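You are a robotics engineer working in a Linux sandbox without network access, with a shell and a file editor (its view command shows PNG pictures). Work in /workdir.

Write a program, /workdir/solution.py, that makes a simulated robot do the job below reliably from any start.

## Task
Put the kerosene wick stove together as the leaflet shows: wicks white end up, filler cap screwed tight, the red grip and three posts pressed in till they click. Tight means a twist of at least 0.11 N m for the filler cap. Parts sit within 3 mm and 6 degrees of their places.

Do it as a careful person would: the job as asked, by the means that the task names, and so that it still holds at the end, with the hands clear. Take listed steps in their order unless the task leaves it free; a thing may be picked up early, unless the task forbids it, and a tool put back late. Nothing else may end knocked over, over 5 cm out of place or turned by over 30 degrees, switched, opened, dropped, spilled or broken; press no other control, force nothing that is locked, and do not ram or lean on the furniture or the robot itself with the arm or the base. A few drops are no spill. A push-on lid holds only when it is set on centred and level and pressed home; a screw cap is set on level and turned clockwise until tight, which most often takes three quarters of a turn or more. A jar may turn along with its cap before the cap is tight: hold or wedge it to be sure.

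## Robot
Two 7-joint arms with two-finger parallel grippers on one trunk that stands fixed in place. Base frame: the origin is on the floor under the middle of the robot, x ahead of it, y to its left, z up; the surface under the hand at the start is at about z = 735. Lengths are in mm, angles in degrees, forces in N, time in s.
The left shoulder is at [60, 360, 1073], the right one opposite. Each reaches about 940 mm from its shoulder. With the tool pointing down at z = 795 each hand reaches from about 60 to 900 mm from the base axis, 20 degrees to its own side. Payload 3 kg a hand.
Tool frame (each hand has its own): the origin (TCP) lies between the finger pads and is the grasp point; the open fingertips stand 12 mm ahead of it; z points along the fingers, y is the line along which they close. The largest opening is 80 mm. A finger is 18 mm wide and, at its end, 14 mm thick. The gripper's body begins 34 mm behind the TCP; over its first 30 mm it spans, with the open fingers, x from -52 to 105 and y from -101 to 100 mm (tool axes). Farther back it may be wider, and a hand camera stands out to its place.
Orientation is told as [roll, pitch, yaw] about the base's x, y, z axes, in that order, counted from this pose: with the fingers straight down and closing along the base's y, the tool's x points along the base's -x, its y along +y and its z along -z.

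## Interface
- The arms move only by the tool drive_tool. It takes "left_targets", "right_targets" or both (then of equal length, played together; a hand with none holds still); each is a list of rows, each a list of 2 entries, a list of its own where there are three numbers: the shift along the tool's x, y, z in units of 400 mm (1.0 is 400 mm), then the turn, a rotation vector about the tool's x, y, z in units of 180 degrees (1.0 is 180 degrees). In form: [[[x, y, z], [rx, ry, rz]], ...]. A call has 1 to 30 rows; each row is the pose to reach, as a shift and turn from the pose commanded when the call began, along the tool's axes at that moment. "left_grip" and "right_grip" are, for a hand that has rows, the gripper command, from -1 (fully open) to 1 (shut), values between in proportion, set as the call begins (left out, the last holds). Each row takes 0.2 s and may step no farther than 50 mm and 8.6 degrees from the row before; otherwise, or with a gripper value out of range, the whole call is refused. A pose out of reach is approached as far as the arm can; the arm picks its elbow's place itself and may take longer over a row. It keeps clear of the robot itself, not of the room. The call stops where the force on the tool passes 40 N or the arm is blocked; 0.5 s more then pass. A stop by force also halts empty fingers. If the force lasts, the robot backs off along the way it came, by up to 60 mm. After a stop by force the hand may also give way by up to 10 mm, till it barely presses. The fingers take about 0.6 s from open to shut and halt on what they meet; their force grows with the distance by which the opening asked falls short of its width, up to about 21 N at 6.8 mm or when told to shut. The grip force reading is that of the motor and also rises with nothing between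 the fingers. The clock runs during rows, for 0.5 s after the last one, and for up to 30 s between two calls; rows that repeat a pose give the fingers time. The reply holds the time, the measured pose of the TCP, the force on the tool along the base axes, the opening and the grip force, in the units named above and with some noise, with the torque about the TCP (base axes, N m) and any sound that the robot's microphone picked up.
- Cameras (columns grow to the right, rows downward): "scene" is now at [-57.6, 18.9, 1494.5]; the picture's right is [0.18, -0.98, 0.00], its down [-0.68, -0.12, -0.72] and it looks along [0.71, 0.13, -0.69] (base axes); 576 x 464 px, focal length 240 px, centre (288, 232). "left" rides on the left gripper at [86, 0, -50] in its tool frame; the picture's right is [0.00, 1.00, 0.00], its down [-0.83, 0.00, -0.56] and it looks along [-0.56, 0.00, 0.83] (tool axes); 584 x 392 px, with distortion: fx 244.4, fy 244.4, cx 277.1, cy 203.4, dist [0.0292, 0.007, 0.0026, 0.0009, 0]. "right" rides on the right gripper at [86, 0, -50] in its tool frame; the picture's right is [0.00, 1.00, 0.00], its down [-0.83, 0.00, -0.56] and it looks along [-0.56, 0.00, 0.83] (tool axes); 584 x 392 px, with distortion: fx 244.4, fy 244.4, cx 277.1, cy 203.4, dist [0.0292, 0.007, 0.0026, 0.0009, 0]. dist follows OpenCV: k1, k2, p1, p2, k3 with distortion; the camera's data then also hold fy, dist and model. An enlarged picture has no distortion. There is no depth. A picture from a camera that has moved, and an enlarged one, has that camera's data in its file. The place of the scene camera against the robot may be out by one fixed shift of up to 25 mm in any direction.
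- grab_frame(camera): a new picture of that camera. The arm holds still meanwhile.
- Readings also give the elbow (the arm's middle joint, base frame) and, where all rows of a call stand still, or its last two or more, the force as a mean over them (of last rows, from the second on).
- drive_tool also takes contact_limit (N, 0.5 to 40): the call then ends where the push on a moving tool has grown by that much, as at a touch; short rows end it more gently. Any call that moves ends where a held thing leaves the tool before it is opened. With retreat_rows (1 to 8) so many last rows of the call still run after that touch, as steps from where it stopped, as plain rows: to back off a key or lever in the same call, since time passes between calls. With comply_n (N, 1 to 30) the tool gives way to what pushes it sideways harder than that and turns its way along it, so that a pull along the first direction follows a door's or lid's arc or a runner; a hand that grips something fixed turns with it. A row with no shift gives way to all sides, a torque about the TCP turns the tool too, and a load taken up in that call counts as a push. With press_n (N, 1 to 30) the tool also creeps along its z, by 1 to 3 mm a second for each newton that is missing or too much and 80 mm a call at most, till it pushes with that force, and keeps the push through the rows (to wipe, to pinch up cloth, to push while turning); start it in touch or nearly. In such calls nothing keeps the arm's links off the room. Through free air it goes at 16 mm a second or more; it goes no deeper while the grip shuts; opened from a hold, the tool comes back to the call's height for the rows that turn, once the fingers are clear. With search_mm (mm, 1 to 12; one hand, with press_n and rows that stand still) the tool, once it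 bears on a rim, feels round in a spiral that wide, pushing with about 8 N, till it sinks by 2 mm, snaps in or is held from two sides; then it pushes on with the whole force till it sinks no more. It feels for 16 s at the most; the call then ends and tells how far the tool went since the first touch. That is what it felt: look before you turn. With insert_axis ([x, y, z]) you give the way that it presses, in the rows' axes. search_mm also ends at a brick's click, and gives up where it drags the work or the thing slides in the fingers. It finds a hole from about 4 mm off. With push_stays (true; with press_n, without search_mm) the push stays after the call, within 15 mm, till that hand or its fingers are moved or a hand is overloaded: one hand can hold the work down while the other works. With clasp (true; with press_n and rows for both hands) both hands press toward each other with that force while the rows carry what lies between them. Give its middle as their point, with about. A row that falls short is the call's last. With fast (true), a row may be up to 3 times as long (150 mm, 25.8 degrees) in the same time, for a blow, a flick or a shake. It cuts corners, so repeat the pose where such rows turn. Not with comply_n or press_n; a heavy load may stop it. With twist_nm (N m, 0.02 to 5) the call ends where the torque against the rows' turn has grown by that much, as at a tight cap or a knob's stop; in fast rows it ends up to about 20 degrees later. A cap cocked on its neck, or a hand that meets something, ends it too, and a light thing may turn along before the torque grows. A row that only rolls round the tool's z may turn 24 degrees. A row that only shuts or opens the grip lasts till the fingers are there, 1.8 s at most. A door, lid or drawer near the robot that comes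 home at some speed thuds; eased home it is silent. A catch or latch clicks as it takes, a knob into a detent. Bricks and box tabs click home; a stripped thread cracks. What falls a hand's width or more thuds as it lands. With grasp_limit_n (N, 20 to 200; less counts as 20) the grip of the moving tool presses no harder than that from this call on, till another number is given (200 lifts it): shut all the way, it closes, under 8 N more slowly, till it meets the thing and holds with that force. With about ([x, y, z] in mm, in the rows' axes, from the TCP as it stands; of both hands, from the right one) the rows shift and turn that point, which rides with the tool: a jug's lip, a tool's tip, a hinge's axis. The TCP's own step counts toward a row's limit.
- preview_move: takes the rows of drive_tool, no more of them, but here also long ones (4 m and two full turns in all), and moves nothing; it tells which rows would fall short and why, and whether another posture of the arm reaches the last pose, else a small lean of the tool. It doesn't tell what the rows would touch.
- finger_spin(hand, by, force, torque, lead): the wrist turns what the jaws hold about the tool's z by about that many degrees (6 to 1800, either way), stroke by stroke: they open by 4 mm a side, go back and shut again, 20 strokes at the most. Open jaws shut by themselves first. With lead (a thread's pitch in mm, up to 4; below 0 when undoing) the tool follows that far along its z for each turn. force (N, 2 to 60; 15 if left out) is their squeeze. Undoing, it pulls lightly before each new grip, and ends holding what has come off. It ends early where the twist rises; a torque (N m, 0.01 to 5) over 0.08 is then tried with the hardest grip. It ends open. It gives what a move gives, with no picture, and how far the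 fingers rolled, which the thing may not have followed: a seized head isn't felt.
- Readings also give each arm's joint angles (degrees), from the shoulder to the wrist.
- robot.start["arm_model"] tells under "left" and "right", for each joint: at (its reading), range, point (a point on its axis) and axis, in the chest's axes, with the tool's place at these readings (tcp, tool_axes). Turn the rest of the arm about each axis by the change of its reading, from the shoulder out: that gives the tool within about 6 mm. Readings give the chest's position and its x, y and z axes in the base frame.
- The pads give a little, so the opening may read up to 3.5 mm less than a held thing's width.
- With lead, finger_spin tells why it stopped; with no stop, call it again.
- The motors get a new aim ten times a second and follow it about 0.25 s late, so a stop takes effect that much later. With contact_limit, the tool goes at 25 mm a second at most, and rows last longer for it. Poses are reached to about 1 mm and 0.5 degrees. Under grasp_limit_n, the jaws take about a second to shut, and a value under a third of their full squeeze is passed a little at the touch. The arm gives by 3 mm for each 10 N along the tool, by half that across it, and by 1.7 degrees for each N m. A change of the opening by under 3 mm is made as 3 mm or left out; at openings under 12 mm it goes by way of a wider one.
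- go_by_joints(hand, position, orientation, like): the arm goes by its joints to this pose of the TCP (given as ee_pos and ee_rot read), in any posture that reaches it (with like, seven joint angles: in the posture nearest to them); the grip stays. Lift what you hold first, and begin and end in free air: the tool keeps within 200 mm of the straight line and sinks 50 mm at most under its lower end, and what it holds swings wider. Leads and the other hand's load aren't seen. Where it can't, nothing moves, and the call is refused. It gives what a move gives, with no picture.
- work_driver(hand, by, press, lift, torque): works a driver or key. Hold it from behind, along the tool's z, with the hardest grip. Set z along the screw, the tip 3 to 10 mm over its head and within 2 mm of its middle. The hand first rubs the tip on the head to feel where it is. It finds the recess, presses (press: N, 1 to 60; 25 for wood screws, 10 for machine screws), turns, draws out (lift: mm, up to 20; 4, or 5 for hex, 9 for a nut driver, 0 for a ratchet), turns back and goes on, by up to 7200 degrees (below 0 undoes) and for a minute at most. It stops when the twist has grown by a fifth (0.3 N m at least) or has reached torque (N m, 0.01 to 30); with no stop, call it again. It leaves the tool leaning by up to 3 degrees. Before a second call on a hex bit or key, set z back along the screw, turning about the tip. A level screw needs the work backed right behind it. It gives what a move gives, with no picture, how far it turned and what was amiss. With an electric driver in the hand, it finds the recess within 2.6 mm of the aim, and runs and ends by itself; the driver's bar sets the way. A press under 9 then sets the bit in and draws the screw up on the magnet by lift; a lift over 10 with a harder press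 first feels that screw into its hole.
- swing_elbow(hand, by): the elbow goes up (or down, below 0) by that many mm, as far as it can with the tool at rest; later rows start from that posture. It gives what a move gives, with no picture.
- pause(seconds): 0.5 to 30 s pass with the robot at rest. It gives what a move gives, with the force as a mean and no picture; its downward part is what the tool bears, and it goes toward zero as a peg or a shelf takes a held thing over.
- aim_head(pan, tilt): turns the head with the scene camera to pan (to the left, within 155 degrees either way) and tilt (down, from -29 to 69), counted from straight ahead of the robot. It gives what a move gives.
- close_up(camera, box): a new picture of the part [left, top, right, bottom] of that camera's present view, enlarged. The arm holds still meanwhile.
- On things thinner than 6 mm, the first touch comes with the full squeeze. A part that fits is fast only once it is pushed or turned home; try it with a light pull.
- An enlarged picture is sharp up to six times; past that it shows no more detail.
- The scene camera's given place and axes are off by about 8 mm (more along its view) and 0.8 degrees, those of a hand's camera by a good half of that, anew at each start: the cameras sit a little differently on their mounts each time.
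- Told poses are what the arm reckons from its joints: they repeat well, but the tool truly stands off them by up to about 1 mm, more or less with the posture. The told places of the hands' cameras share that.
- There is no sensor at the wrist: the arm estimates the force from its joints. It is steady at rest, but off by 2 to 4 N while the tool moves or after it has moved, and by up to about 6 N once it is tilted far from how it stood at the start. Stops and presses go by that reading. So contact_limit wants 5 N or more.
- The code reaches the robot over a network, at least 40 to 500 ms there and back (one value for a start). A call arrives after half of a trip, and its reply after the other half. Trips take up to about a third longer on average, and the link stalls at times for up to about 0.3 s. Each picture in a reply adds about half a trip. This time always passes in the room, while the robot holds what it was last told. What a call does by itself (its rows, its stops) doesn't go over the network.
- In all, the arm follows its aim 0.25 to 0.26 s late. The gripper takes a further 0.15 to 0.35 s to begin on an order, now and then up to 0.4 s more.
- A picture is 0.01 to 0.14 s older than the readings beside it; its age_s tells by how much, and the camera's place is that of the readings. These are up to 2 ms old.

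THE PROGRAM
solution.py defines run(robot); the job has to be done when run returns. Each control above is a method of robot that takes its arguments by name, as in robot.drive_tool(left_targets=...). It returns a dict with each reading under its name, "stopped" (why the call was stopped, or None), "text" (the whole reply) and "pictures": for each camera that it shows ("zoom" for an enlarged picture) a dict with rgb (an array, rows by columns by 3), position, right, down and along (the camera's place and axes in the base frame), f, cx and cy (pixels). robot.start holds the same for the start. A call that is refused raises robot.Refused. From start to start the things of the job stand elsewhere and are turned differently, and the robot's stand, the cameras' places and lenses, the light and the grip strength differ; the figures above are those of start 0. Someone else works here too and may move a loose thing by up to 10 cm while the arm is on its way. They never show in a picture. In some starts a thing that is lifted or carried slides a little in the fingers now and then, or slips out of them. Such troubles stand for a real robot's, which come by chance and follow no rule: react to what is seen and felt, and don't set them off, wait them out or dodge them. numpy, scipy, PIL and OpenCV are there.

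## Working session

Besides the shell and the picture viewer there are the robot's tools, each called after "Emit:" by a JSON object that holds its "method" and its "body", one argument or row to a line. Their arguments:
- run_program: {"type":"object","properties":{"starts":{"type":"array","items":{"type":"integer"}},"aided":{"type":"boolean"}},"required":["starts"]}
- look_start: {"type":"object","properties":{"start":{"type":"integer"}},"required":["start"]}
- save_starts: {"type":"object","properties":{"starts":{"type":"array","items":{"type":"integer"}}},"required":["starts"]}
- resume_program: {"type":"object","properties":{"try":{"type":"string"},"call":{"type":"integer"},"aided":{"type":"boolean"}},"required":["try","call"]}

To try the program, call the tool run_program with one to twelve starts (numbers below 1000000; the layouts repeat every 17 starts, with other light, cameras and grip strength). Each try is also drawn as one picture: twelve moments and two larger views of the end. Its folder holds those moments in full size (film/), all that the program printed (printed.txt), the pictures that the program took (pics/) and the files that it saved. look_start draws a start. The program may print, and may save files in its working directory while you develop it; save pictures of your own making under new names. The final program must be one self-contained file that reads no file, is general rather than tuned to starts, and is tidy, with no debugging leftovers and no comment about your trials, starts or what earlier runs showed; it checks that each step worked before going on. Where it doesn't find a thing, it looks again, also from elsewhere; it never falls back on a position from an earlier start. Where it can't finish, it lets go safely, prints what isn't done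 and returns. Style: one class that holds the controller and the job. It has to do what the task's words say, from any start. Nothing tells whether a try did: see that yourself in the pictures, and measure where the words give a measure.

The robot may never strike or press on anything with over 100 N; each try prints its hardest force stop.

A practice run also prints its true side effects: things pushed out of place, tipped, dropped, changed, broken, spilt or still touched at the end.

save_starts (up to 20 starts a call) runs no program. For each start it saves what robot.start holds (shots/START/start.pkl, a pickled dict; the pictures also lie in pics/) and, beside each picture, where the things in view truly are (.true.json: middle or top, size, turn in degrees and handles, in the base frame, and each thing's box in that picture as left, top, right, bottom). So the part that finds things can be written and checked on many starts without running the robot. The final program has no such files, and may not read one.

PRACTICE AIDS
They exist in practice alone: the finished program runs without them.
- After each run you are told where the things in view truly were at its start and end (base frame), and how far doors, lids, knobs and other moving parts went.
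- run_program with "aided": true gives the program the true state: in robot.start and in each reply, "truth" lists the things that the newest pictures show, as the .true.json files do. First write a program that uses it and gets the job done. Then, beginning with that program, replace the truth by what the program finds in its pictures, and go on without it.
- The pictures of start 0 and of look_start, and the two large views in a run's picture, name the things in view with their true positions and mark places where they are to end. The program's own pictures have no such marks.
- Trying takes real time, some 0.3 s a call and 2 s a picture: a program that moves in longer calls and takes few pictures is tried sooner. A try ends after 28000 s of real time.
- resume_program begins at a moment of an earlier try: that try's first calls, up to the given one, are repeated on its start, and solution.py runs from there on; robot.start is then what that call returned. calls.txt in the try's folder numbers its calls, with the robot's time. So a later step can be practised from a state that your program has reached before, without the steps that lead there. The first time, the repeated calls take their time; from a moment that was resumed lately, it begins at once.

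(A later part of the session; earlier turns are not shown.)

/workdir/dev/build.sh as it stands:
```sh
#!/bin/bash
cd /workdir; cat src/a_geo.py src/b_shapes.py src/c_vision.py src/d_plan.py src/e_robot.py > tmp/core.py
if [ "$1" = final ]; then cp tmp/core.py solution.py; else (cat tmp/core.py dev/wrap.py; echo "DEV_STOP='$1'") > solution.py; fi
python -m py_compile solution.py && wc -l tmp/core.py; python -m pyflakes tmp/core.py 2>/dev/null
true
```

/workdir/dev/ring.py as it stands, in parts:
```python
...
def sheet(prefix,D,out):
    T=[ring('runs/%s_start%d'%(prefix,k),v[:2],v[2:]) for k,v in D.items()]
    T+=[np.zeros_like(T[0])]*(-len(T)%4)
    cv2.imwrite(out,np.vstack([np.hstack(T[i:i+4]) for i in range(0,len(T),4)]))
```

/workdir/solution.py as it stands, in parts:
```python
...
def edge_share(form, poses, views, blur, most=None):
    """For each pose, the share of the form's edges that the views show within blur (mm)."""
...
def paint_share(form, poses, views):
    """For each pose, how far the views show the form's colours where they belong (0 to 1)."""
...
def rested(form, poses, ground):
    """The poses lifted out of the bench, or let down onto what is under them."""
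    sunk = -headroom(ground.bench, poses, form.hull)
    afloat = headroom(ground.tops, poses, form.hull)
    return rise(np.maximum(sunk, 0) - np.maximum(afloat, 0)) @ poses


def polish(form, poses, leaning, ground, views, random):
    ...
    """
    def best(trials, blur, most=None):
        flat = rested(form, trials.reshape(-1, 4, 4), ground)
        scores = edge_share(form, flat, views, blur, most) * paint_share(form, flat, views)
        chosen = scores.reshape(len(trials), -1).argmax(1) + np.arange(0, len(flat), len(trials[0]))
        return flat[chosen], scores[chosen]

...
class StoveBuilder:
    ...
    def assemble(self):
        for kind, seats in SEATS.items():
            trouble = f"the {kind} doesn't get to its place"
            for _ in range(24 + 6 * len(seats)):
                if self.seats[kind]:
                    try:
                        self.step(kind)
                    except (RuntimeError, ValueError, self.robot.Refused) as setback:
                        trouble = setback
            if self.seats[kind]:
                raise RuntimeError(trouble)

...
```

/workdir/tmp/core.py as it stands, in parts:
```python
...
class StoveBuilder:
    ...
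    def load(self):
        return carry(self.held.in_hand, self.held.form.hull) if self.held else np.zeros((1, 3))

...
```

View /workdir/tmp/s124.png

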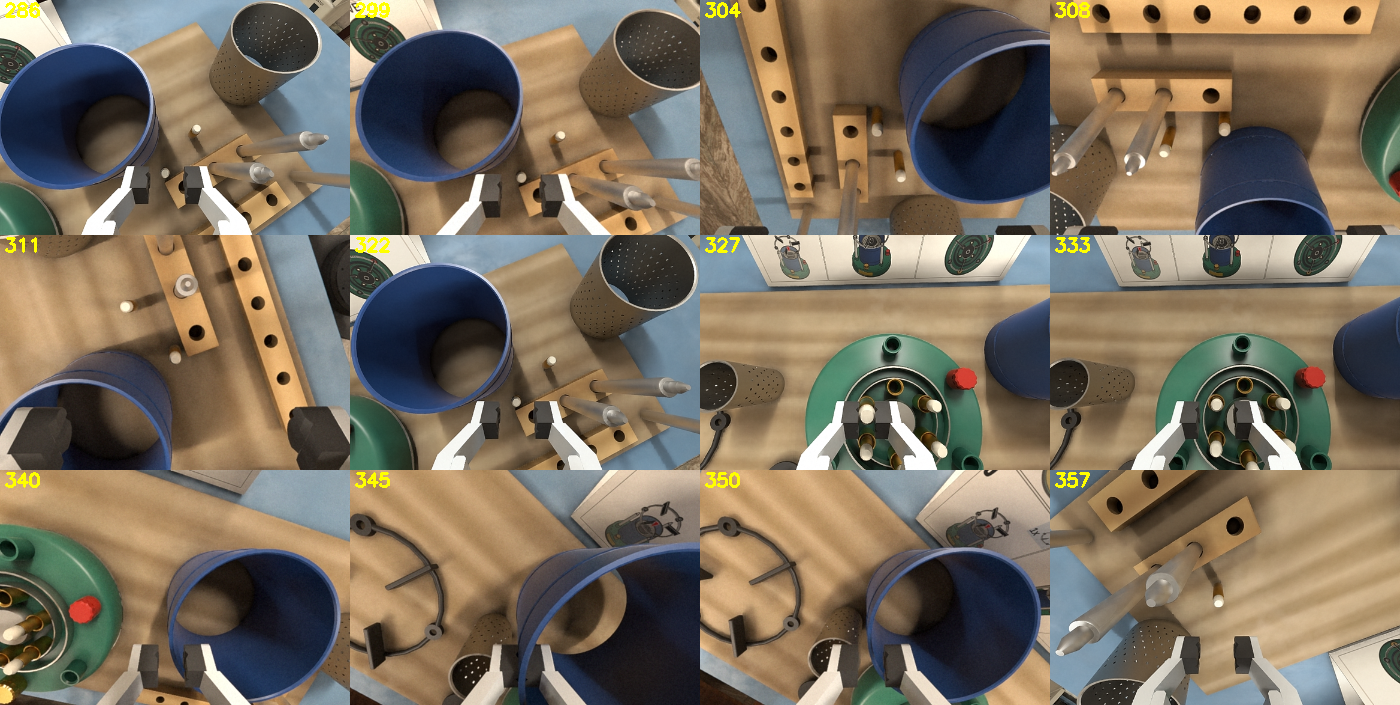

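```bash
cd /workdir && python - <<'EOF'
import cv2,numpy as np,json,glob
run='runs/036_start124'
C=[int(l.split()[0]) for l in open(run+'/calls.txt') if 'close_up' in l]; F=sorted(glob.glob(run+'/pics/*_zoom.json')); print(len(C),len(F))
T=[]
for n,f in zip(C,F):
    if 288<=n<=385:
        j=json.load(open(f)); print(n,f[-13:-10],j['position'],j['along'],j['right']); im=cv2.resize(cv2.imread(f[:-4]+'png'),(350,235)); cv2.putText(im,str(n),(4,16),0,0.6,(0,255,255),2); T.append(im)
T=T[:12]; T+=[0*T[0]]*(-len(T)%4); cv2.imwrite('tmp/s124.png',np.vstack([np.hstack(T[i:i+4]) for i in range(0,len(T),4)]))
EOF
```

```text
104 104
290 333 [751.0, 178.9, 981.6] [0.194, -0.0014, -0.981] [-0.02, -0.9998, -0.0026]
296 340 [835.0, 3.1, 965.3] [-0.2316, -0.0659, -0.9706] [0.2647, -0.9643, 0.0023]
301 345 [858.7, 369.7, 942.4] [-0.1856, -0.1571, -0.97] [0.6382, -0.7698, 0.0025]
306 350 [857.8, 369.2, 963.7] [-0.1861, -0.1593, -0.9695] [0.6387, -0.7694, 0.0039]
312 357 [664.4, -137.3, 916.1] [0.3573, -0.1973, -0.9129] [0.4815, 0.8765, -0.001]
332 378 [714.8, -69.1, 866.8] [-0.2583, 0.3176, -0.9124] [-0.7691, -0.6392, -0.0047]
338 384 [572.9, -16.3, 866.0] [0.2071, 0.361, -0.9093] [-0.8679, 0.4968, -0.0005]
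343 389 [571.0, -16.7, 892.4] [0.2167, 0.3675, -0.9045] [-0.8634, 0.5045, -0.0018]
350 396 [631.5, 131.4, 878.3] [-0.1553, -0.5407, -0.8267] [0.9599, -0.2805, 0.0031]
355 401 [752.3, 235.4, 925.1] [-0.0162, -0.5597, -0.8285] [0.9996, -0.0295, 0.0004]
362 409 [751.8, 238.1, 928.8] [-0.0114, -0.5534, -0.8329] [0.9998, -0.0235, 0.0021]
365 412 [700.9, 397.8, 917.8] [0.3634, -0.4324, -0.8253] [0.7663, 0.6425, 0.0008]
370 417 [672.8, 221.8, 992.2] [0.2737, -0.4863, -0.8298] [0.877, 0.4805, 0.0076]
374 421 [672.9, 224.0, 966.8] [0.2661, -0.4944, -0.8276] [0.877, 0.4804, -0.0049]
378 425 [792.7, -383.8, 940.8] [-0.241, 0.2252, -0.9441] [-0.6756, -0.7372, -0.0033]
383 431 [772.2, 83.7, 1015.1] [-0.3229, 0.0707, -0.9438] [-0.1906, -0.9817, -0.0083]
```

View /workdir/tmp/s124.png

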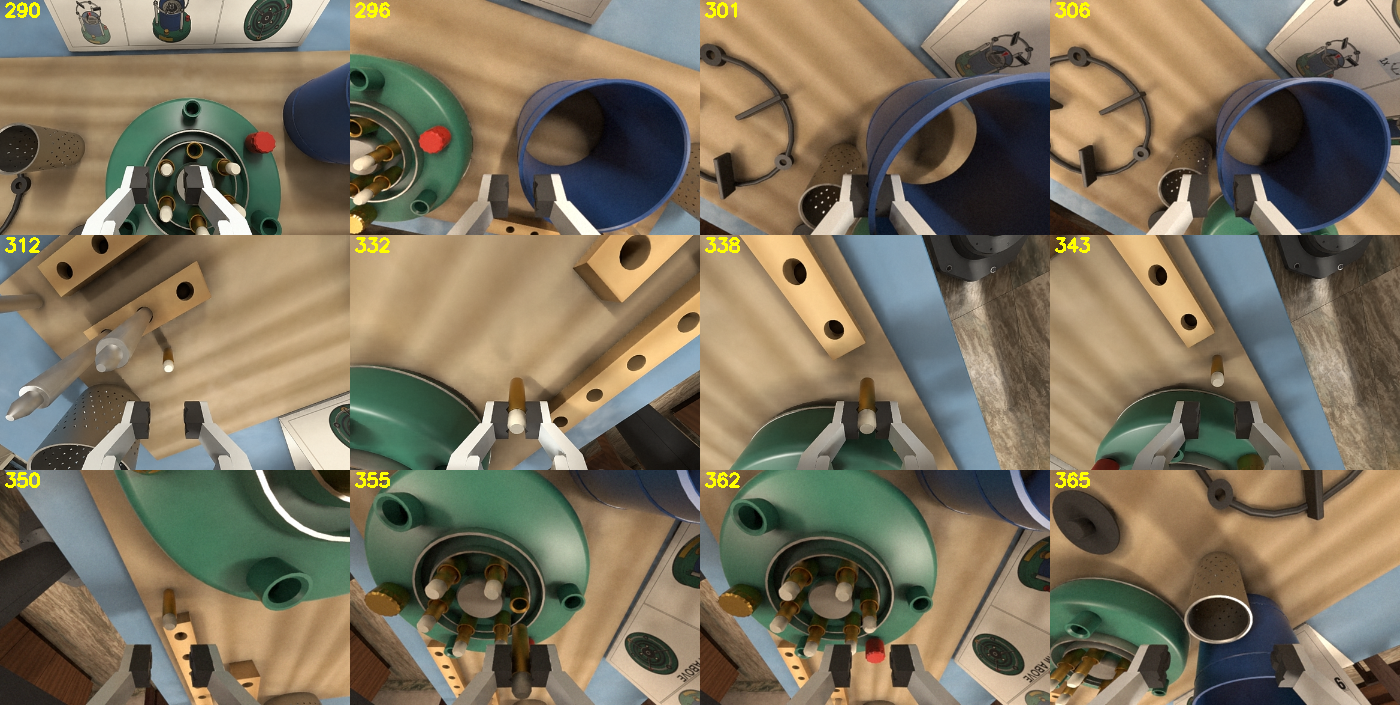

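```bash
cd /workdir && python - <<'EOF'
import sys; sys.path.insert(0,'dev'); from ed import *
sub(E,'''                        trouble = setback
''','''                        trouble = setback
                        print(f"Setback: {setback}.")
''')
sub(C,'''    def best(trials, blur, most=None):
        flat = rested(form, trials.reshape(-1, 4, 4), ground)
        scores = edge_share(form, flat, views, blur, most) * paint_share(form, flat, views)
        chosen = scores.reshape(len(trials), -1).argmax(1) + np.arange(0, len(flat), len(trials[0]))
''','''    def best(groups, blur, most=None):
        flat = rested(form, groups.reshape(-1, 4, 4), ground)
        scores = edge_share(form, flat, views, blur, most) * paint_share(form, flat, views)
        chosen = scores.reshape(len(groups), -1).argmax(1) + np.arange(0, len(flat), len(groups[0]))
''')
EOF
dev/build.sh final && awk 'length>100' solution.py; diff tmp/final_v1.py solution.py; cp solution.py tmp/final_v2.py; md5sum solution.py
```

```text
1711 tmp/core.py
626,627c626,627
<     def best(trials, blur, most=None):
<         flat = rested(form, trials.reshape(-1, 4, 4), ground)
---
>     def best(groups, blur, most=None):
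>         flat = rested(form, groups.reshape(-1, 4, 4), ground)
629c629
<         chosen = scores.reshape(len(trials), -1).argmax(1) + np.arange(0, len(flat), len(trials[0]))
---
>         chosen = scores.reshape(len(groups), -1).argmax(1) + np.arange(0, len(flat), len(groups[0]))
1677a1678
>                         print(f"Setback: {setback}.")
b0c0be6180bec8bbd652c2f517e03e92  solution.py
```

Emit:
{"method": "run_program", "body": {
  "starts": [132,133,134,135,136,141,142,143,146,148,151,152]
}}

```text
start 132: the program ran to its end; ended at 871 s after 417 calls; force stops 0; side effects: none; picture: runs/037_start132/film.png
truly, at the start (base frame, mm): wick tube middle [688.0, -39.0, 770.0], turned 155.0 degrees; wick tube middle [568.0, -79.0, 758.0], turned -71.0 degrees; wick tube middle [570.0, -118.0, 758.0], turned 162.0 degrees; wick tube middle [641.0, -65.0, 770.0], turned 23.0 degrees; wick tube middle [720.0, -270.0, 770.0], turned 166.0 degrees; wick tube middle [628.0, -184.0, 770.0], turned -30.0 degrees; narrow pierced sleeve middle [757.0, 330.0, 789.0], turned -90.0 degrees; wide pierced sleeve middle [864.0, -250.0, 792.0], turned 166.0 degrees; burner drum middle [792.0, -75.0, 801.0], turned -90.0 degrees; flame spreader middle [627.0, 290.0, 760.0], turned -90.0 degrees; pan support middle [683.0, 475.0, 757.0], turned -75.0 degrees; filler cap middle [695.0, 328.0, 756.0], turned -95.0 degrees; wick raiser grip middle [605.0, 72.0, 757.0], turned 158.0 degrees; stove post middle [677.0, -125.0, 814.0], turned -90.0 degrees; stove post middle [677.0, -170.0, 814.0], turned -90.0 degrees; stove post middle [677.0, -215.0, 814.0], turned -90.0 degrees
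truly, at the end (base frame, mm): wick tube middle [669.0, 146.0, 820.0], turned 161.0 degrees; wick tube middle [727.0, 125.0, 820.0], turned -49.0 degrees; wick tube middle [680.0, 84.0, 820.0], turned 35.0 degrees; wick tube middle [656.0, 111.0, 820.0], turned -163.0 degrees; wick tube middle [704.0, 152.0, 820.0], turned -15.0 degrees; narrow pierced sleeve middle [691.0, 118.0, 839.0], turned -98.0 degrees; wide pierced sleeve middle [692.0, 117.0, 842.0], turned -159.0 degrees; burner drum middle [692.0, 118.0, 851.0], turned -71.0 degrees; flame spreader middle [691.0, 119.0, 886.0], turned -115.0 degrees; pan support middle [693.0, 118.0, 929.0], turned -80.0 degrees; filler cap middle [606.0, 103.0, 807.0], turned -85.0 degrees; wick raiser grip middle [748.0, 52.0, 811.0], turned 160.0 degrees; stove post middle [775.0, 133.0, 864.0], turned -69.0 degrees; stove post middle [663.0, 39.0, 864.0], turned -74.0 degrees; stove post middle [638.0, 182.0, 864.0], turned -61.0 degrees
Setback: the narrow sleeve has moved.
Setback: the spreader slipped out of the fingers.
Setback: the pan support slipped out of the fingers.
The stove is put together.

start 133: the program ran to its end; ended at 1008 s after 448 calls; force stops 0; side effects: none; picture: runs/037_start133/film.png
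truly, at the start (base frame, mm): wick tube middle [752.0, -71.0, 770.0], turned 177.0 degrees; wick tube middle [689.0, 16.0, 770.0], turned 149.0 degrees; wick tube middle [691.0, -86.0, 770.0], turned 132.0 degrees; wick tube middle [694.0, -121.0, 770.0], turned -113.0 degrees; wick tube middle [756.0, -155.0, 770.0], turned -112.0 degrees; wick tube middle [761.0, -306.0, 758.0], turned -16.0 degrees; narrow pierced sleeve middle [807.0, 330.0, 789.0], turned -90.0 degrees; wide pierced sleeve middle [866.0, -291.0, 792.0], turned -100.0 degrees; burner drum middle [876.0, -117.0, 801.0], turned -173.0 degrees; flame spreader middle [660.0, 197.0, 760.0], turned -93.0 degrees; pan support middle [774.0, 504.0, 757.0], turned 95.0 degrees; filler cap middle [735.0, 314.0, 756.0], turned 3.0 degrees; wick raiser grip middle [632.0, 136.0, 757.0], turned -170.0 degrees; stove post middle [727.0, -125.0, 814.0], turned -90.0 degrees; stove post middle [727.0, -170.0, 814.0], turned -90.0 degrees; stove post middle [727.0, -215.0, 814.0], turned -90.0 degrees
truly, at the end (base frame, mm): wick tube middle [759.0, 119.0, 820.0], turned -171.0 degrees; wick tube middle [759.0, 181.0, 820.0], turned 164.0 degrees; wick tube middle [723.0, 118.0, 820.0], turned 144.0 degrees; wick tube middle [723.0, 180.0, 820.0], turned -74.0 degrees; wick tube middle [778.0, 150.0, 820.0], turned -52.0 degrees; narrow pierced sleeve middle [741.0, 150.0, 839.0], turned -104.0 degrees; wide pierced sleeve middle [741.0, 149.0, 842.0], turned -76.0 degrees; burner drum middle [742.0, 150.0, 851.0], turned -155.0 degrees; flame spreader middle [741.0, 150.0, 886.0], turned -93.0 degrees; pan support middle [741.0, 150.0, 929.0], turned 30.0 degrees; filler cap middle [654.0, 150.0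, 807.0], turned -12.0 degrees; wick raiser grip middle [785.0, 74.0, 811.0], turned -162.0 degrees; stove post middle [699.0, 222.0, 864.0], turned -63.0 degrees; stove post middle [699.0, 77.0, 864.0], turned -68.0 degrees; stove post middle [825.0, 150.0, 864.0], turned -56.0 degrees
Setback: the spreader isn't where it was expected.
The stove is put together.

start 134: the program ran to its end; ended at 1139 s after 468 calls; force stops 0; side effects: none; picture: runs/037_start134/film.png
truly, at the start (base frame, mm): wick tube middle [640.0, -81.0, 770.0], turned -58.0 degrees; wick tube middle [694.0, -13.0, 770.0], turned 66.0 degrees; wick tube middle [694.0, 16.0, 770.0], turned -122.0 degrees; wick tube middle [567.0, 25.0, 758.0], turned 105.0 degrees; wick tube middle [718.0, -135.0, 770.0], turned -21.0 degrees; wick tube middle [714.0, -205.0, 770.0], turned -83.0 degrees; narrow pierced sleeve middle [757.0, 380.0, 789.0], turned -90.0 degrees; wide pierced sleeve middle [798.0, -216.0, 792.0], turned 83.0 degrees; burner drum middle [792.0, -25.0, 801.0], turned -90.0 degrees; flame spreader middle [627.0, 340.0, 760.0], turned -90.0 degrees; pan support middle [654.0, 551.0, 757.0], turned 77.0 degrees; filler cap middle [702.0, 366.0, 756.0], turned -85.0 degrees; wick raiser grip middle [582.0, 179.0, 757.0], turned 162.0 degrees; stove post middle [677.0, -75.0, 814.0], turned -90.0 degrees; stove post middle [677.0, -120.0, 814.0], turned -90.0 degrees; stove post middle [677.0, -165.0, 814.0], turned -90.0 degrees
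truly, at the end (base frame, mm): wick tube middle [747.0, 153.0, 820.0], turned -18.0 degrees; wick tube middle [693.0, 121.0, 820.0], turned 72.0 degrees; wick tube middle [693.0, 184.0, 820.0], turned -131.0 degrees; wick tube middle [674.0, 151.0, 820.0], turned 119.0 degrees; wick tube middle [729.0, 121.0, 820.0], turned 9.0 degrees; wick tube middle [728.0, 184.0, 820.0], turned 4.0 degrees; narrow pierced sleeve middle [711.0, 152.0, 839.0], turned -109.0 degrees; wide pierced sleeve middle [710.0, 151.0, 842.0], turned 130.0 degrees; burner drum middle [710.0, 151.0, 851.0], turned -84.0 degrees; flame spreader middle [712.0, 152.0, 886.0], turned -101.0 degrees; pan support middle [711.0, 152.0, 929.0], turned 30.0 degrees; filler cap middle [624.0, 151.0, 807.0], turned -93.0 degrees; wick raiser grip middle [755.0, 77.0, 811.0], turned 157.0 degrees; stove post middle [795.0, 153.0, 864.0], turned -74.0 degrees; stove post middle [669.0, 79.0, 864.0], turned -72.0 degrees; stove post middle [668.0, 224.0, 864.0], turned -91.0 degrees
Setback: the wick has moved.
Setback: the drum slipped out of the fingers.
Setback: the right arm fell short.
Setback: the post isn't where it was expected.
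The stove is put together.

start 135: the program ran to its end; ended at 1014 s after 410 calls; force stops 0; side effects: none; picture: runs/037_start135/film.png
truly, at the start (base frame, mm): wick tube middle [616.0, -86.0, 758.0], turned -112.0 degrees; wick tube middle [658.0, -139.0, 770.0], turned -70.0 degrees; wick tube middle [685.0, -47.0, 770.0], turned -1.0 degrees; wick tube middle [702.0, -145.0, 770.0], turned 21.0 degrees; wick tube middle [693.0, -346.0, 770.0], turned 133.0 degrees; wick tube middle [646.0, -321.0, 770.0], turned -148.0 degrees; narrow pierced sleeve middle [807.0, 280.0, 789.0], turned -90.0 degrees; wide pierced sleeve middle [816.0, -308.0, 792.0], turned 5.0 degrees; burner drum middle [842.0, -125.0, 801.0], turned -90.0 degrees; flame spreader middle [677.0, 240.0, 760.0], turned -90.0 degrees; pan support middle [773.0, 431.0, 757.0], turned 172.0 degrees; filler cap middle [675.0, 96.0, 756.0], turned -128.0 degrees; wick raiser grip middle [617.0, 160.0, 747.0], turned 89.0 degrees; stove post middle [727.0, -175.0, 814.0], turned -90.0 degrees; stove post middle [727.0, -220.0, 814.0], turned -90.0 degrees; stove post middle [727.0, -265.0, 814.0], turned -90.0 degrees
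truly, at the end (base frame, mm): wick tube middle [705.0, 82.0, 820.0], turned -96.0 degrees; wick tube middle [776.0, 82.0, 820.0], turned -52.0 degrees; wick tube middle [724.0, 114.0, 820.0], turned 12.0 degrees; wick tube middle [759.0, 113.0, 820.0], turned 48.0 degrees; wick tube middle [758.0, 50.0, 820.0], turned 133.0 degrees; narrow pierced sleeve middle [741.0, 82.0, 839.0], turned -102.0 degrees; wide pierced sleeve middle [741.0, 82.0, 842.0], turned 35.0 degrees; burner drum middle [742.0, 81.0, 851.0], turned -73.0 degrees; flame spreader middle [742.0, 82.0, 886.0], turned -97.0 degrees; pan support middle [741.0, 81.0, 929.0], turned 150.0 degrees; filler cap middle [654.0, 82.0, 807.0], turned -128.0 degrees; wick raiser grip middle [784.0, 6.0, 811.0], turned -114.0 degrees; stove post middle [698.0, 9.0, 864.0], turned -76.0 degrees; stove post middle [699.0, 155.0, 864.0], turned -65.0 degrees; stove post middle [825.0, 81.0, 864.0], turned -34.0 degrees
Setback: the wick has moved.
The stove is put together.

start 136: the program ran to its end; ended at 1064 s after 403 calls; force stops 0; side effects: none; picture: runs/037_start136/film.png
truly, at the start (base frame, mm): wick tube middle [691.0, -17.0, 770.0], turned -178.0 degrees; wick tube middle [615.0, -67.0, 758.0], turned 42.0 degrees; wick tube middle [726.0, -90.0, 770.0], turned 87.0 degrees; wick tube middle [718.0, -133.0, 770.0], turned 162.0 degrees; wick tube middle [667.0, -326.0, 770.0], turned 119.0 degrees; wick tube middle [754.0, -241.0, 770.0], turned -4.0 degrees; narrow pierced sleeve middle [807.0, 280.0, 789.0], turned -90.0 degrees; wide pierced sleeve middle [899.0, -297.0, 792.0], turned -115.0 degrees; burner drum middle [842.0, -125.0, 801.0], turned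 -90.0 degrees; flame spreader middle [677.0, 240.0, 760.0], turned -90.0 degrees; pan support middle [692.0, 456.0, 757.0], turned -80.0 degrees; filler cap middle [667.0, 175.0, 756.0], turned 166.0 degrees; wick raiser grip middle [662.0, 28.0, 757.0], turned -114.0 degrees; stove post middle [727.0, -175.0, 814.0], turned -90.0 degrees; stove post middle [727.0, -220.0, 814.0], turned -90.0 degrees; stove post middle [727.0, -265.0, 814.0], turned -90.0 degrees
truly, at the end (base frame, mm): wick tube middle [723.0, 90.0, 820.0], turned -174.0 degrees; wick tube middle [705.0, 59.0, 820.0], turned 59.0 degrees; wick tube middle [758.0, 90.0, 820.0], turned 103.0 degrees; wick tube middle [758.0, 28.0, 820.0], turned -153.0 degrees; wick tube middle [776.0, 59.0, 820.0], turned -161.0 degrees; narrow pierced sleeve middle [740.0, 59.0, 839.0], turned -106.0 degrees; wide pierced sleeve middle [740.0, 60.0, 842.0], turned -81.0 degrees; burner drum middle [741.0, 59.0, 851.0], turned -101.0 degrees; flame spreader middle [740.0, 61.0, 886.0], turned -103.0 degrees; pan support middle [741.0, 60.0, 929.0], turned -91.0 degrees; filler cap middle [653.0, 59.0, 807.0], turned 101.0 degrees; wick raiser grip middle [784.0, -17.0, 811.0], turned -111.0 degrees; stove post middle [699.0, 132.0, 864.0], turned -64.0 degrees; stove post middle [824.0, 59.0, 864.0], turned -53.0 degrees; stove post middle [698.0, -14.0, 864.0], turned -71.0 degrees
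The stove is put together.

start 141: the program ran to its end; ended at 1078 s after 431 calls; force stops 0; side effects: none; picture: runs/037_start141/film.png
truly, at the start (base frame, mm): wick tube middle [705.0, -112.0, 770.0], turned -85.0 degrees; wick tube middle [550.0, 23.0, 741.0], turned -93.0 degrees; wick tube middle [680.0, -38.0, 770.0], turned 160.0 degrees; wick tube middle [607.0, 35.0, 770.0], turned -42.0 degrees; wick tube middle [619.0, -298.0, 770.0], turned -116.0 degrees; wick tube middle [731.0, -173.0, 770.0], turned -169.0 degrees; narrow pierced sleeve middle [757.0, 330.0, 789.0], turned -90.0 degrees; wide pierced sleeve middle [776.0, -298.0, 792.0], turned 47.0 degrees; burner drum middle [792.0, -75.0, 801.0], turned -90.0 degrees; flame spreader middle [627.0, 290.0, 760.0], turned -90.0 degrees; pan support middle [700.0, 474.0, 757.0], turned -175.0 degrees; filler cap middle [631.0, 202.0, 756.0], turned -180.0 degrees; wick raiser grip middle [604.0, 74.0, 757.0], turned 65.0 degrees; stove post middle [677.0, -125.0, 814.0], turned -90.0 degrees; stove post middle [677.0, -170.0, 814.0], turned -90.0 degrees; stove post middle [677.0, -215.0, 814.0], turned -90.0 degrees
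truly, at the end (base frame, mm): wick tube middle [733.0, 178.0, 820.0], turned -161.0 degrees; wick tube middle [697.0, 116.0, 820.0], turned -138.0 degrees; wick tube middle [678.0, 148.0, 820.0], turned 174.0 degrees; wick tube middle [733.0, 117.0, 820.0], turned -34.0 degrees; wick tube middle [696.0, 179.0, 820.0], turned -144.0 degrees; wick tube middle [750.0, 148.0, 820.0], turned -37.0 degrees; narrow pierced sleeve middle [714.0, 148.0, 839.0], turned -105.0 degrees; wide pierced sleeve middle [716.0, 148.0, 842.0], turned 74.0 degrees; burner drum middle [715.0, 147.0, 851.0], turned -87.0 degrees; flame spreader middle [714.0, 149.0, 886.0], turned -105.0 degrees; pan support middle [715.0, 147.0, 929.0], turned 150.0 degrees; filler cap middle [627.0, 148.0, 807.0], turned 174.0 degrees; wick raiser grip middle [758.0, 72.0, 811.0], turned -12.0 degrees; stove post middle [673.0, 220.0, 864.0], turned -59.0 degrees; stove post middle [798.0, 147.0, 864.0], turned -58.0 degrees; stove post middle [672.0, 75.0, 864.0], turned -49.0 degrees
Setback: the right arm fell short.
The stove is put together.

start 142: the program ran to its end; ended at 1104 s after 423 calls; force stops 0; side effects: none; picture: runs/037_start142/film.png
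truly, at the start (base frame, mm): wick tube middle [575.0, -104.0, 754.0], turned 159.0 degrees; wick tube middle [642.0, -129.0, 770.0], turned 3.0 degrees; wick tube middle [747.0, -68.0, 770.0], turned -9.0 degrees; wick tube middle [656.0, -74.0, 770.0], turned 102.0 degrees; wick tube middle [668.0, -315.0, 747.0], turned 53.0 degrees; wick tube middle [648.0, -170.0, 770.0], turned -69.0 degrees; narrow pierced sleeve middle [757.0, 330.0, 789.0], turned -90.0 degrees; wide pierced sleeve middle [837.0, -258.0, 792.0], turned -50.0 degrees; burner drum middle [834.0, -94.0, 801.0], turned -92.0 degrees; flame spreader middle [660.0, 325.0, 760.0], turned 87.0 degrees; pan support middle [631.0, 504.0, 757.0], turned 94.0 degrees; filler cap middle [628.0, 217.0, 756.0], turned 35.0 degrees; wick raiser grip middle [566.0, 165.0, 747.0], turned 82.0 degrees; stove post middle [677.0, -125.0, 814.0], turned -90.0 degrees; stove post middle [677.0, -170.0, 814.0], turned -90.0 degrees; stove post middle [677.0, -215.0, 814.0], turned -90.0 degrees
truly, at the end (base frame, mm): wick tube middle [665.0, 147.0, 820.0], turned 13.0 degrees; wick tube middle [674.0, 86.0, 820.0], turned 132.0 degrees; wick tube middle [710.0, 92.0, 820.0], turned 84.0 degrees; wick tube middle [701.0, 153.0, 820.0], turned 179.0 degrees; narrow pierced sleeve middle [688.0, 119.0, 839.0], turned -112.0 degrees; wide pierced sleeve middle [687.0, 120.0, 842.0], turned -22.0 degrees; burner drum middle [688.0, 120.0, 851.0], turned -79.0 degrees; flame spreader middle [688.0, 120.0, 886.0], turned 71.0 degrees; pan support middle [687.0, 119.0, 929.0], turned 39.0 degrees; filler cap middle [602.0, 105.0, 807.0], turned -36.0 degrees; wick raiser grip middle [742.0, 51.0, 811.0], turned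 -83.0 degrees; stove post middle [771.0, 132.0, 864.0], turned -71.0 degrees; stove post middle [658.0, 40.0, 864.0], turned -72.0 degrees; stove post middle [635.0, 184.0, 864.0], turned -60.0 degrees
Setback: the wick doesn't go down.
Setback: the pan support slipped out of the fingers.
The stove is put together.

start 143: the program ran to its end; ended at 878 s after 399 calls; force stops 0; side effects: none; picture: runs/037_start143/film.png
truly, at the start (base frame, mm): wick tube middle [599.0, 27.0, 741.0], turned -95.0 degrees; wick tube middle [739.0, -33.0, 770.0], turned 98.0 degrees; wick tube middle [744.0, 0.0, 770.0], turned -116.0 degrees; wick tube middle [599.0, -89.0, 741.0], turned 91.0 degrees; wick tube middle [712.0, -198.0, 770.0], turned 81.0 degrees; wick tube middle [618.0, -213.0, 758.0], turned -58.0 degrees; narrow pierced sleeve middle [807.0, 380.0, 789.0], turned -90.0 degrees; wide pierced sleeve middle [839.0, -219.0, 792.0], turned 117.0 degrees; burner drum middle [842.0, -25.0, 801.0], turned -90.0 degrees; flame spreader middle [701.0, 396.0, 760.0], turned 67.0 degrees; pan support middle [784.0, 556.0, 757.0], turned -99.0 degrees; filler cap middle [664.0, 218.0, 756.0], turned -134.0 degrees; wick raiser grip middle [657.0, 272.0, 757.0], turned -99.0 degrees; stove post middle [727.0, -75.0, 814.0], turned -90.0 degrees; stove post middle [727.0, -120.0, 814.0], turned -90.0 degrees; stove post middle [727.0, -165.0, 814.0], turned -90.0 degrees
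truly, at the end (base frame, mm): wick tube middle [705.0, 156.0, 820.0], turned 17.0 degrees; wick tube middle [762.0, 133.0, 820.0], turned 155.0 degrees; wick tube middle [719.0, 190.0, 820.0], turned -136.0 degrees; wick tube middle [754.0, 194.0, 820.0], turned 134.0 degrees; wick tube middle [727.0, 128.0, 820.0], turned 78.0 degrees; wick tube middle [776.0, 166.0, 820.0], turned -28.0 degrees; narrow pierced sleeve middle [740.0, 162.0, 839.0], turned -105.0 degrees; wide pierced sleeve middle [742.0, 161.0, 842.0], turned 134.0 degrees; burner drum middle [741.0, 161.0, 851.0], turned -78.0 degrees; flame spreader middle [739.0, 162.0, 886.0], turned 52.0 degrees; pan support middle [742.0, 161.0, 929.0], turned -82.0 degrees; filler cap middle [654.0, 149.0, 807.0], turned -123.0 degrees; wick raiser grip middle [794.0, 93.0, 811.0], turned -97.0 degrees; stove post middle [824.0, 173.0, 864.0], turned -60.0 degrees; stove post middle [689.0, 228.0, 864.0], turned -95.0 degrees; stove post middle [709.0, 84.0, 864.0], turned -75.0 degrees
Setback: the wick isn't where it was expected.
The stove is put together.

start 146: the program ran to its end; ended at 1044 s after 424 calls; force stops 0; side effects: none; picture: runs/037_start146/film.png
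truly, at the start (base frame, mm): wick tube middle [696.0, -82.0, 770.0], turned -17.0 degrees; wick tube middle [611.0, -121.0, 758.0], turned 121.0 degrees; wick tube middle [679.0, -154.0, 770.0], turned 165.0 degrees; wick tube middle [746.0, -133.0, 770.0], turned 154.0 degrees; wick tube middle [618.0, -233.0, 758.0], turned 120.0 degrees; wick tube middle [671.0, -331.0, 770.0], turned -25.0 degrees; narrow pierced sleeve middle [807.0, 280.0, 789.0], turned -90.0 degrees; wide pierced sleeve middle [924.0, -279.0, 792.0], turned 18.0 degrees; burner drum middle [842.0, -125.0, 801.0], turned -90.0 degrees; flame spreader middle [677.0, 240.0, 760.0], turned -90.0 degrees; pan support middle [733.0, 425.0, 757.0], turned -75.0 degrees; filler cap middle [660.0, 71.0, 756.0], turned -50.0 degrees; wick raiser grip middle [600.0, 180.0, 747.0], turned 82.0 degrees; stove post middle [727.0, -175.0, 814.0], turned -90.0 degrees; stove post middle [727.0, -220.0, 814.0], turned -90.0 degrees; stove post middle [727.0, -265.0, 814.0], turned -90.0 degrees
truly, at the end (base frame, mm): wick tube middle [758.0, 111.0, 820.0], turned -5.0 degrees; wick tube middle [722.0, 112.0, 820.0], turned 139.0 degrees; wick tube middle [757.0, 49.0, 820.0], turned 179.0 degrees; wick tube middle [775.0, 79.0, 820.0], turned 123.0 degrees; wick tube middle [703.0, 80.0, 820.0], turned -152.0 degrees; narrow pierced sleeve middle [739.0, 81.0, 839.0], turned -109.0 degrees; wide pierced sleeve middle [740.0, 80.0, 842.0], turned 46.0 degrees; burner drum middle [740.0, 79.0, 851.0], turned -73.0 degrees; flame spreader middle [738.0, 80.0, 886.0], turned -45.0 degrees; pan support middle [741.0, 80.0, 929.0], turned -91.0 degrees; filler cap middle [653.0, 82.0, 807.0], turned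 -56.0 degrees; wick raiser grip middle [782.0, 4.0, 811.0], turned -89.0 degrees; stove post middle [699.0, 154.0, 864.0], turned -67.0 degrees; stove post middle [824.0, 78.0, 864.0], turned -40.0 degrees; stove post middle [696.0, 8.0, 864.0], turned -66.0 degrees
Setback: the spreader isn't where it was expected.
The stove is put together.

start 148: the program ran to its end; ended at 1013 s after 402 calls; force stops 0; side effects: none; picture: runs/037_start148/film.png
truly, at the start (base frame, mm): wick tube middle [664.0, -41.0, 770.0], turned -139.0 degrees; wick tube middle [549.0, -36.0, 741.0], turned -89.0 degrees; wick tube middle [548.0, 26.0, 741.0], turned -91.0 degrees; wick tube middle [682.0, -14.0, 770.0], turned -2.0 degrees; wick tube middle [701.0, -196.0, 770.0], turned -15.0 degrees; narrow pierced sleeve middle [732.0, 412.0, 789.0], turned 23.0 degrees; wide pierced sleeve middle [827.0, -271.0, 789.0], turned 70.0 degrees; burner drum middle [792.0, -25.0, 801.0], turned -90.0 degrees; flame spreader middle [612.0, 365.0, 760.0], turned -162.0 degrees; pan support middle [634.0, 561.0, 757.0], turned -89.0 degrees; filler cap middle [611.0, 231.0, 756.0], turned -179.0 degrees; wick raiser grip middle [560.0, 103.0, 747.0], turned 82.0 degrees; stove post middle [677.0, -75.0, 814.0], turned -90.0 degrees; stove post middle [677.0, -120.0, 814.0], turned -90.0 degrees; stove post middle [677.0, -165.0, 814.0], turned -90.0 degrees; stove work board middle [747.0, 190.0, 753.0], turned -90.0 degrees
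truly, at the end (base frame, mm): wick tube middle [727.0, 114.0, 820.0], turned -126.0 degrees; wick tube middle [726.0, 176.0, 820.0], turned -57.0 degrees; wick tube middle [690.0, 176.0, 820.0], turned -69.0 degrees; wick tube middle [744.0, 146.0, 820.0], turned -47.0 degrees; wick tube middle [672.0, 144.0, 820.0], turned -60.0 degrees; narrow pierced sleeve middle [708.0, 145.0, 839.0], turned 3.0 degrees; wide pierced sleeve middle [707.0, 144.0, 842.0], turned 128.0 degrees; burner drum middle [708.0, 146.0, 851.0], turned -73.0 degrees; flame spreader middle [708.0, 146.0, 886.0], turned 179.0 degrees; pan support middle [709.0, 144.0, 929.0], turned -89.0 degrees; filler cap middle [622.0, 143.0, 807.0], turned -147.0 degrees; wick raiser grip middle [754.0, 70.0, 811.0], turned -79.0 degrees; stove post middle [665.0, 216.0, 864.0], turned -76.0 degrees; stove post middle [793.0, 146.0, 864.0], turned -62.0 degrees; stove post middle [668.0, 71.0, 864.0], turned -73.0 degrees
The stove is put together.

start 151: the program ran to its end; ended at 890 s after 400 calls; force stops 0; side effects: none; picture: runs/037_start151/film.png
truly, at the start (base frame, mm): wick tube middle [640.0, -81.0, 770.0], turned -58.0 degrees; wick tube middle [694.0, -13.0, 770.0], turned 66.0 degrees; wick tube middle [694.0, 16.0, 770.0], turned -122.0 degrees; wick tube middle [567.0, 25.0, 758.0], turned 105.0 degrees; wick tube middle [718.0, -135.0, 770.0], turned -21.0 degrees; wick tube middle [714.0, -205.0, 770.0], turned -83.0 degrees; narrow pierced sleeve middle [757.0, 380.0, 789.0], turned -90.0 degrees; wide pierced sleeve middle [798.0, -216.0, 792.0], turned 83.0 degrees; burner drum middle [792.0, -25.0, 801.0], turned -90.0 degrees; flame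 spreader middle [627.0, 340.0, 760.0], turned -90.0 degrees; pan support middle [654.0, 551.0, 757.0], turned 77.0 degrees; filler cap middle [702.0, 366.0, 756.0], turned -85.0 degrees; wick raiser grip middle [582.0, 179.0, 757.0], turned 162.0 degrees; stove post middle [677.0, -75.0, 814.0], turned -90.0 degrees; stove post middle [677.0, -120.0, 814.0], turned -90.0 degrees; stove post middle [677.0, -165.0, 814.0], turned -90.0 degrees
truly, at the end (base frame, mm): wick tube middle [729.0, 125.0, 820.0], turned -16.0 degrees; wick tube middle [724.0, 187.0, 820.0], turned 81.0 degrees; wick tube middle [745.0, 157.0, 820.0], turned -117.0 degrees; wick tube middle [692.0, 123.0, 820.0], turned 117.0 degrees; wick tube middle [689.0, 185.0, 820.0], turned 79.0 degrees; wick tube middle [673.0, 152.0, 820.0], turned 179.0 degrees; narrow pierced sleeve middle [709.0, 155.0, 839.0], turned -111.0 degrees; wide pierced sleeve middle [709.0, 155.0, 842.0], turned 108.0 degrees; burner drum middle [710.0, 155.0, 851.0], turned -88.0 degrees; flame spreader middle [709.0, 156.0, 886.0], turned -110.0 degrees; pan support middle [709.0, 156.0, 929.0], turned 34.0 degrees; filler cap middle [622.0, 150.0, 807.0], turned -94.0 degrees; wick raiser grip middle [757.0, 82.0, 811.0], turned 157.0 degrees; stove post middle [662.0, 225.0, 864.0], turned -74.0 degrees; stove post middle [793.0, 160.0, 864.0], turned -48.0 degrees; stove post middle [672.0, 80.0, 864.0], turned -71.0 degrees
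The stove is put together.

start 152: the program ran to its end; ended at 1013 s after 399 calls; force stops 0; side effects: none; picture: runs/037_start152/film.png
truly, at the start (base frame, mm): wick tube middle [616.0, -86.0, 758.0], turned -112.0 degrees; wick tube middle [658.0, -139.0, 770.0], turned -70.0 degrees; wick tube middle [685.0, -47.0, 770.0], turned -1.0 degrees; wick tube middle [702.0, -145.0, 770.0], turned 21.0 degrees; wick tube middle [693.0, -346.0, 770.0], turned 133.0 degrees; wick tube middle [646.0, -321.0, 770.0], turned -148.0 degrees; narrow pierced sleeve middle [807.0, 280.0, 789.0], turned -90.0 degrees; wide pierced sleeve middle [816.0, -308.0, 792.0], turned 5.0 degrees; burner drum middle [842.0, -125.0, 801.0], turned -90.0 degrees; flame spreader middle [677.0, 240.0, 760.0], turned -90.0 degrees; pan support middle [773.0, 431.0, 757.0], turned 172.0 degrees; filler cap middle [675.0, 96.0, 756.0], turned -128.0 degrees; wick raiser grip middle [617.0, 160.0, 747.0], turned 89.0 degrees; stove post middle [727.0, -175.0, 814.0], turned -90.0 degrees; stove post middle [727.0, -220.0, 814.0], turned -90.0 degrees; stove post middle [727.0, -265.0, 814.0], turned -90.0 degrees
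truly, at the end (base frame, mm): wick tube middle [723.0, 114.0, 820.0], turned -93.0 degrees; wick tube middle [759.0, 114.0, 820.0], turned -49.0 degrees; wick tube middle [705.0, 83.0, 820.0], turned 12.0 degrees; wick tube middle [777.0, 82.0, 820.0], turned -31.0 degrees; wick tube middle [758.0, 51.0, 820.0], turned -160.0 degrees; narrow pierced sleeve middle [740.0, 83.0, 839.0], turned -110.0 degrees; wide pierced sleeve middle [741.0, 82.0, 842.0], turned 5.0 degrees; burner drum middle [741.0, 83.0, 851.0], turned -78.0 degrees; flame spreader middle [741.0, 83.0, 886.0], turned -103.0 degrees; pan support middle [741.0, 82.0, 929.0], turned 150.0 degrees; filler cap middle [654.0, 83.0, 807.0], turned -132.0 degrees; wick raiser grip middle [784.0, 7.0, 811.0], turned -110.0 degrees; stove post middle [699.0, 156.0, 864.0], turned -65.0 degrees; stove post middle [698.0, 10.0, 864.0], turned -75.0 degrees; stove post middle [825.0, 82.0, 864.0], turned -32.0 degrees
The stove is put together.
```

```bash
cd /workdir && md5sum solution.py && cat dev/ring.py && cat dev/ring2.py && ls
```

```text
b0c0be6180bec8bbd652c2f517e03e92  solution.py
import sys,json,glob,cv2,numpy as np
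def ring(run,c,cap):
    c=np.array(c,float); a0=np.arctan2(c[1]-cap[1],c[0]-cap[0]); best=[]
    P=np.array([[c[0]+36*np.cos(a0+k*np.pi/3),c[1]+36*np.sin(a0+k*np.pi/3),840] for k in range(6)])
    for f in sorted(glob.glob(run+'/pics/*_zoom.json')):
        j=json.load(open(f)); im=cv2.imread(f[:-4]+'png'); R=np.array([j['right'],j['down'],j['along']])
        L=(P-j['position'])@R.T
        if L[:,2].min()<30: continue
        px=L[:,:2]/L[:,2:]*j['f']+[j['cx'],j['cy']]
        if (px<8).any() or (px>np.array(im.shape[1::-1])-8).any(): continue
        v=[]
        for (x,y),z in zip(px.astype(int),L[:,2]):
            r=max(int(3*j['f']/z),2); p=im[y-r:y+r+1,x-r:x+r+1].reshape(-1,3).astype(float)
            v.append(np.percentile(p.min(1)-0.5*np.ptp(p,axis=1),70) if len(p) else 0)
        best.append((min(v),f,px,im))
    s,f,px,im=max(best,key=lambda b:b[0]); m=px.mean(0); h=np.ptp(px,axis=0).max()*0.95
    M=np.array([[160/h,0,160-m[0]*160/h],[0,160/h,160-m[1]*160/h]]); o=cv2.warpAffine(im,M,(320,320),flags=cv2.INTER_CUBIC)
    cv2.putText(o,run.split('_')[-1]+' #'+f.split('/')[-1][:3],(4,16),0,0.55,(0,255,255),2); return o
def sheet(prefix,D,out):
    T=[ring('runs/%s_start%d'%(prefix,k),v[:2],v[2:]) for k,v in D.items()]
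    T+=[np.zeros_like(T[0])]*(-len(T)%4)
    cv2.imwrite(out,np.vstack([np.hstack(T[i:i+4]) for i in range(0,len(T),4)]))
import sys,json,glob,cv2,numpy as np
def crops(run,c,lo,hi):
    out=[]
    for f in sorted(glob.glob(run+'/pics/*_zoom.json')):
        n=int(f.split('/')[-1][:3])
        if not lo<=n<=hi: continue
        j=json.load(open(f)); im=cv2.imread(f[:-4]+'png'); R=np.array([j['right'],j['down'],j['along']]); L=R@(np.r_[c,828]-j['position'])
        if L[2]<40 or np.linalg.norm(L)>260: continue
        m=L[:2]/L[2]*j['f']+[j['cx'],j['cy']]; h=70*j['f']/L[2]
        if (m<0).any() or (m>im.shape[1::-1]).any(): continue
        o=cv2.warpAffine(im,np.array([[105/h,0,105-m[0]*105/h],[0,105/h,105-m[1]*105/h]]),(210,210),flags=cv2.INTER_CUBIC)
        cv2.putText(o,run[-3:]+' #%d'%n,(4,16),0,0.5,(0,255,255),2); out.append(o)
    return out
def rows(prefix,D,out):
    R=[]
    for k,c in D.items():
        run='runs/%s_start%d'%(prefix,k); N=len(open(run+'/calls.txt').readlines())
        T=crops(run,c,N-150,N-75)[-7:]; T+=[np.zeros((210,210,3),np.uint8)]*(7-len(T)); R.append(np.hstack(T))
    cv2.imwrite(out,np.vstack(R))
__pycache__
dev
pics
runs
shots
solution.py
src
src_bak_ctx5
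start0
tmp
```

```bash
cd /workdir && ls runs | grep ^037 && python3 -c "
import sys
sys.path.insert(0,'dev')
from ring import sheet
from ring2 import rows
D={132:(692,118,606,103),133:(741,150,654,150),134:(711,152,624,151),135:(741,82,654,82),136:(740,59,653,59),141:(715,148,627,148),142:(688,119,602,105),143:(741,161,654,149),146:(740,80,653,82),148:(708,145,622,143),151:(709,155,622,150),152:(741,83,654,83)}
sheet('037',D,'tmp/rings037.png')
"
```

```text
037_start132
037_start133
037_start134
037_start135
037_start136
037_start141
037_start142
037_start143
037_start146
037_start148
037_start151
037_start152
```

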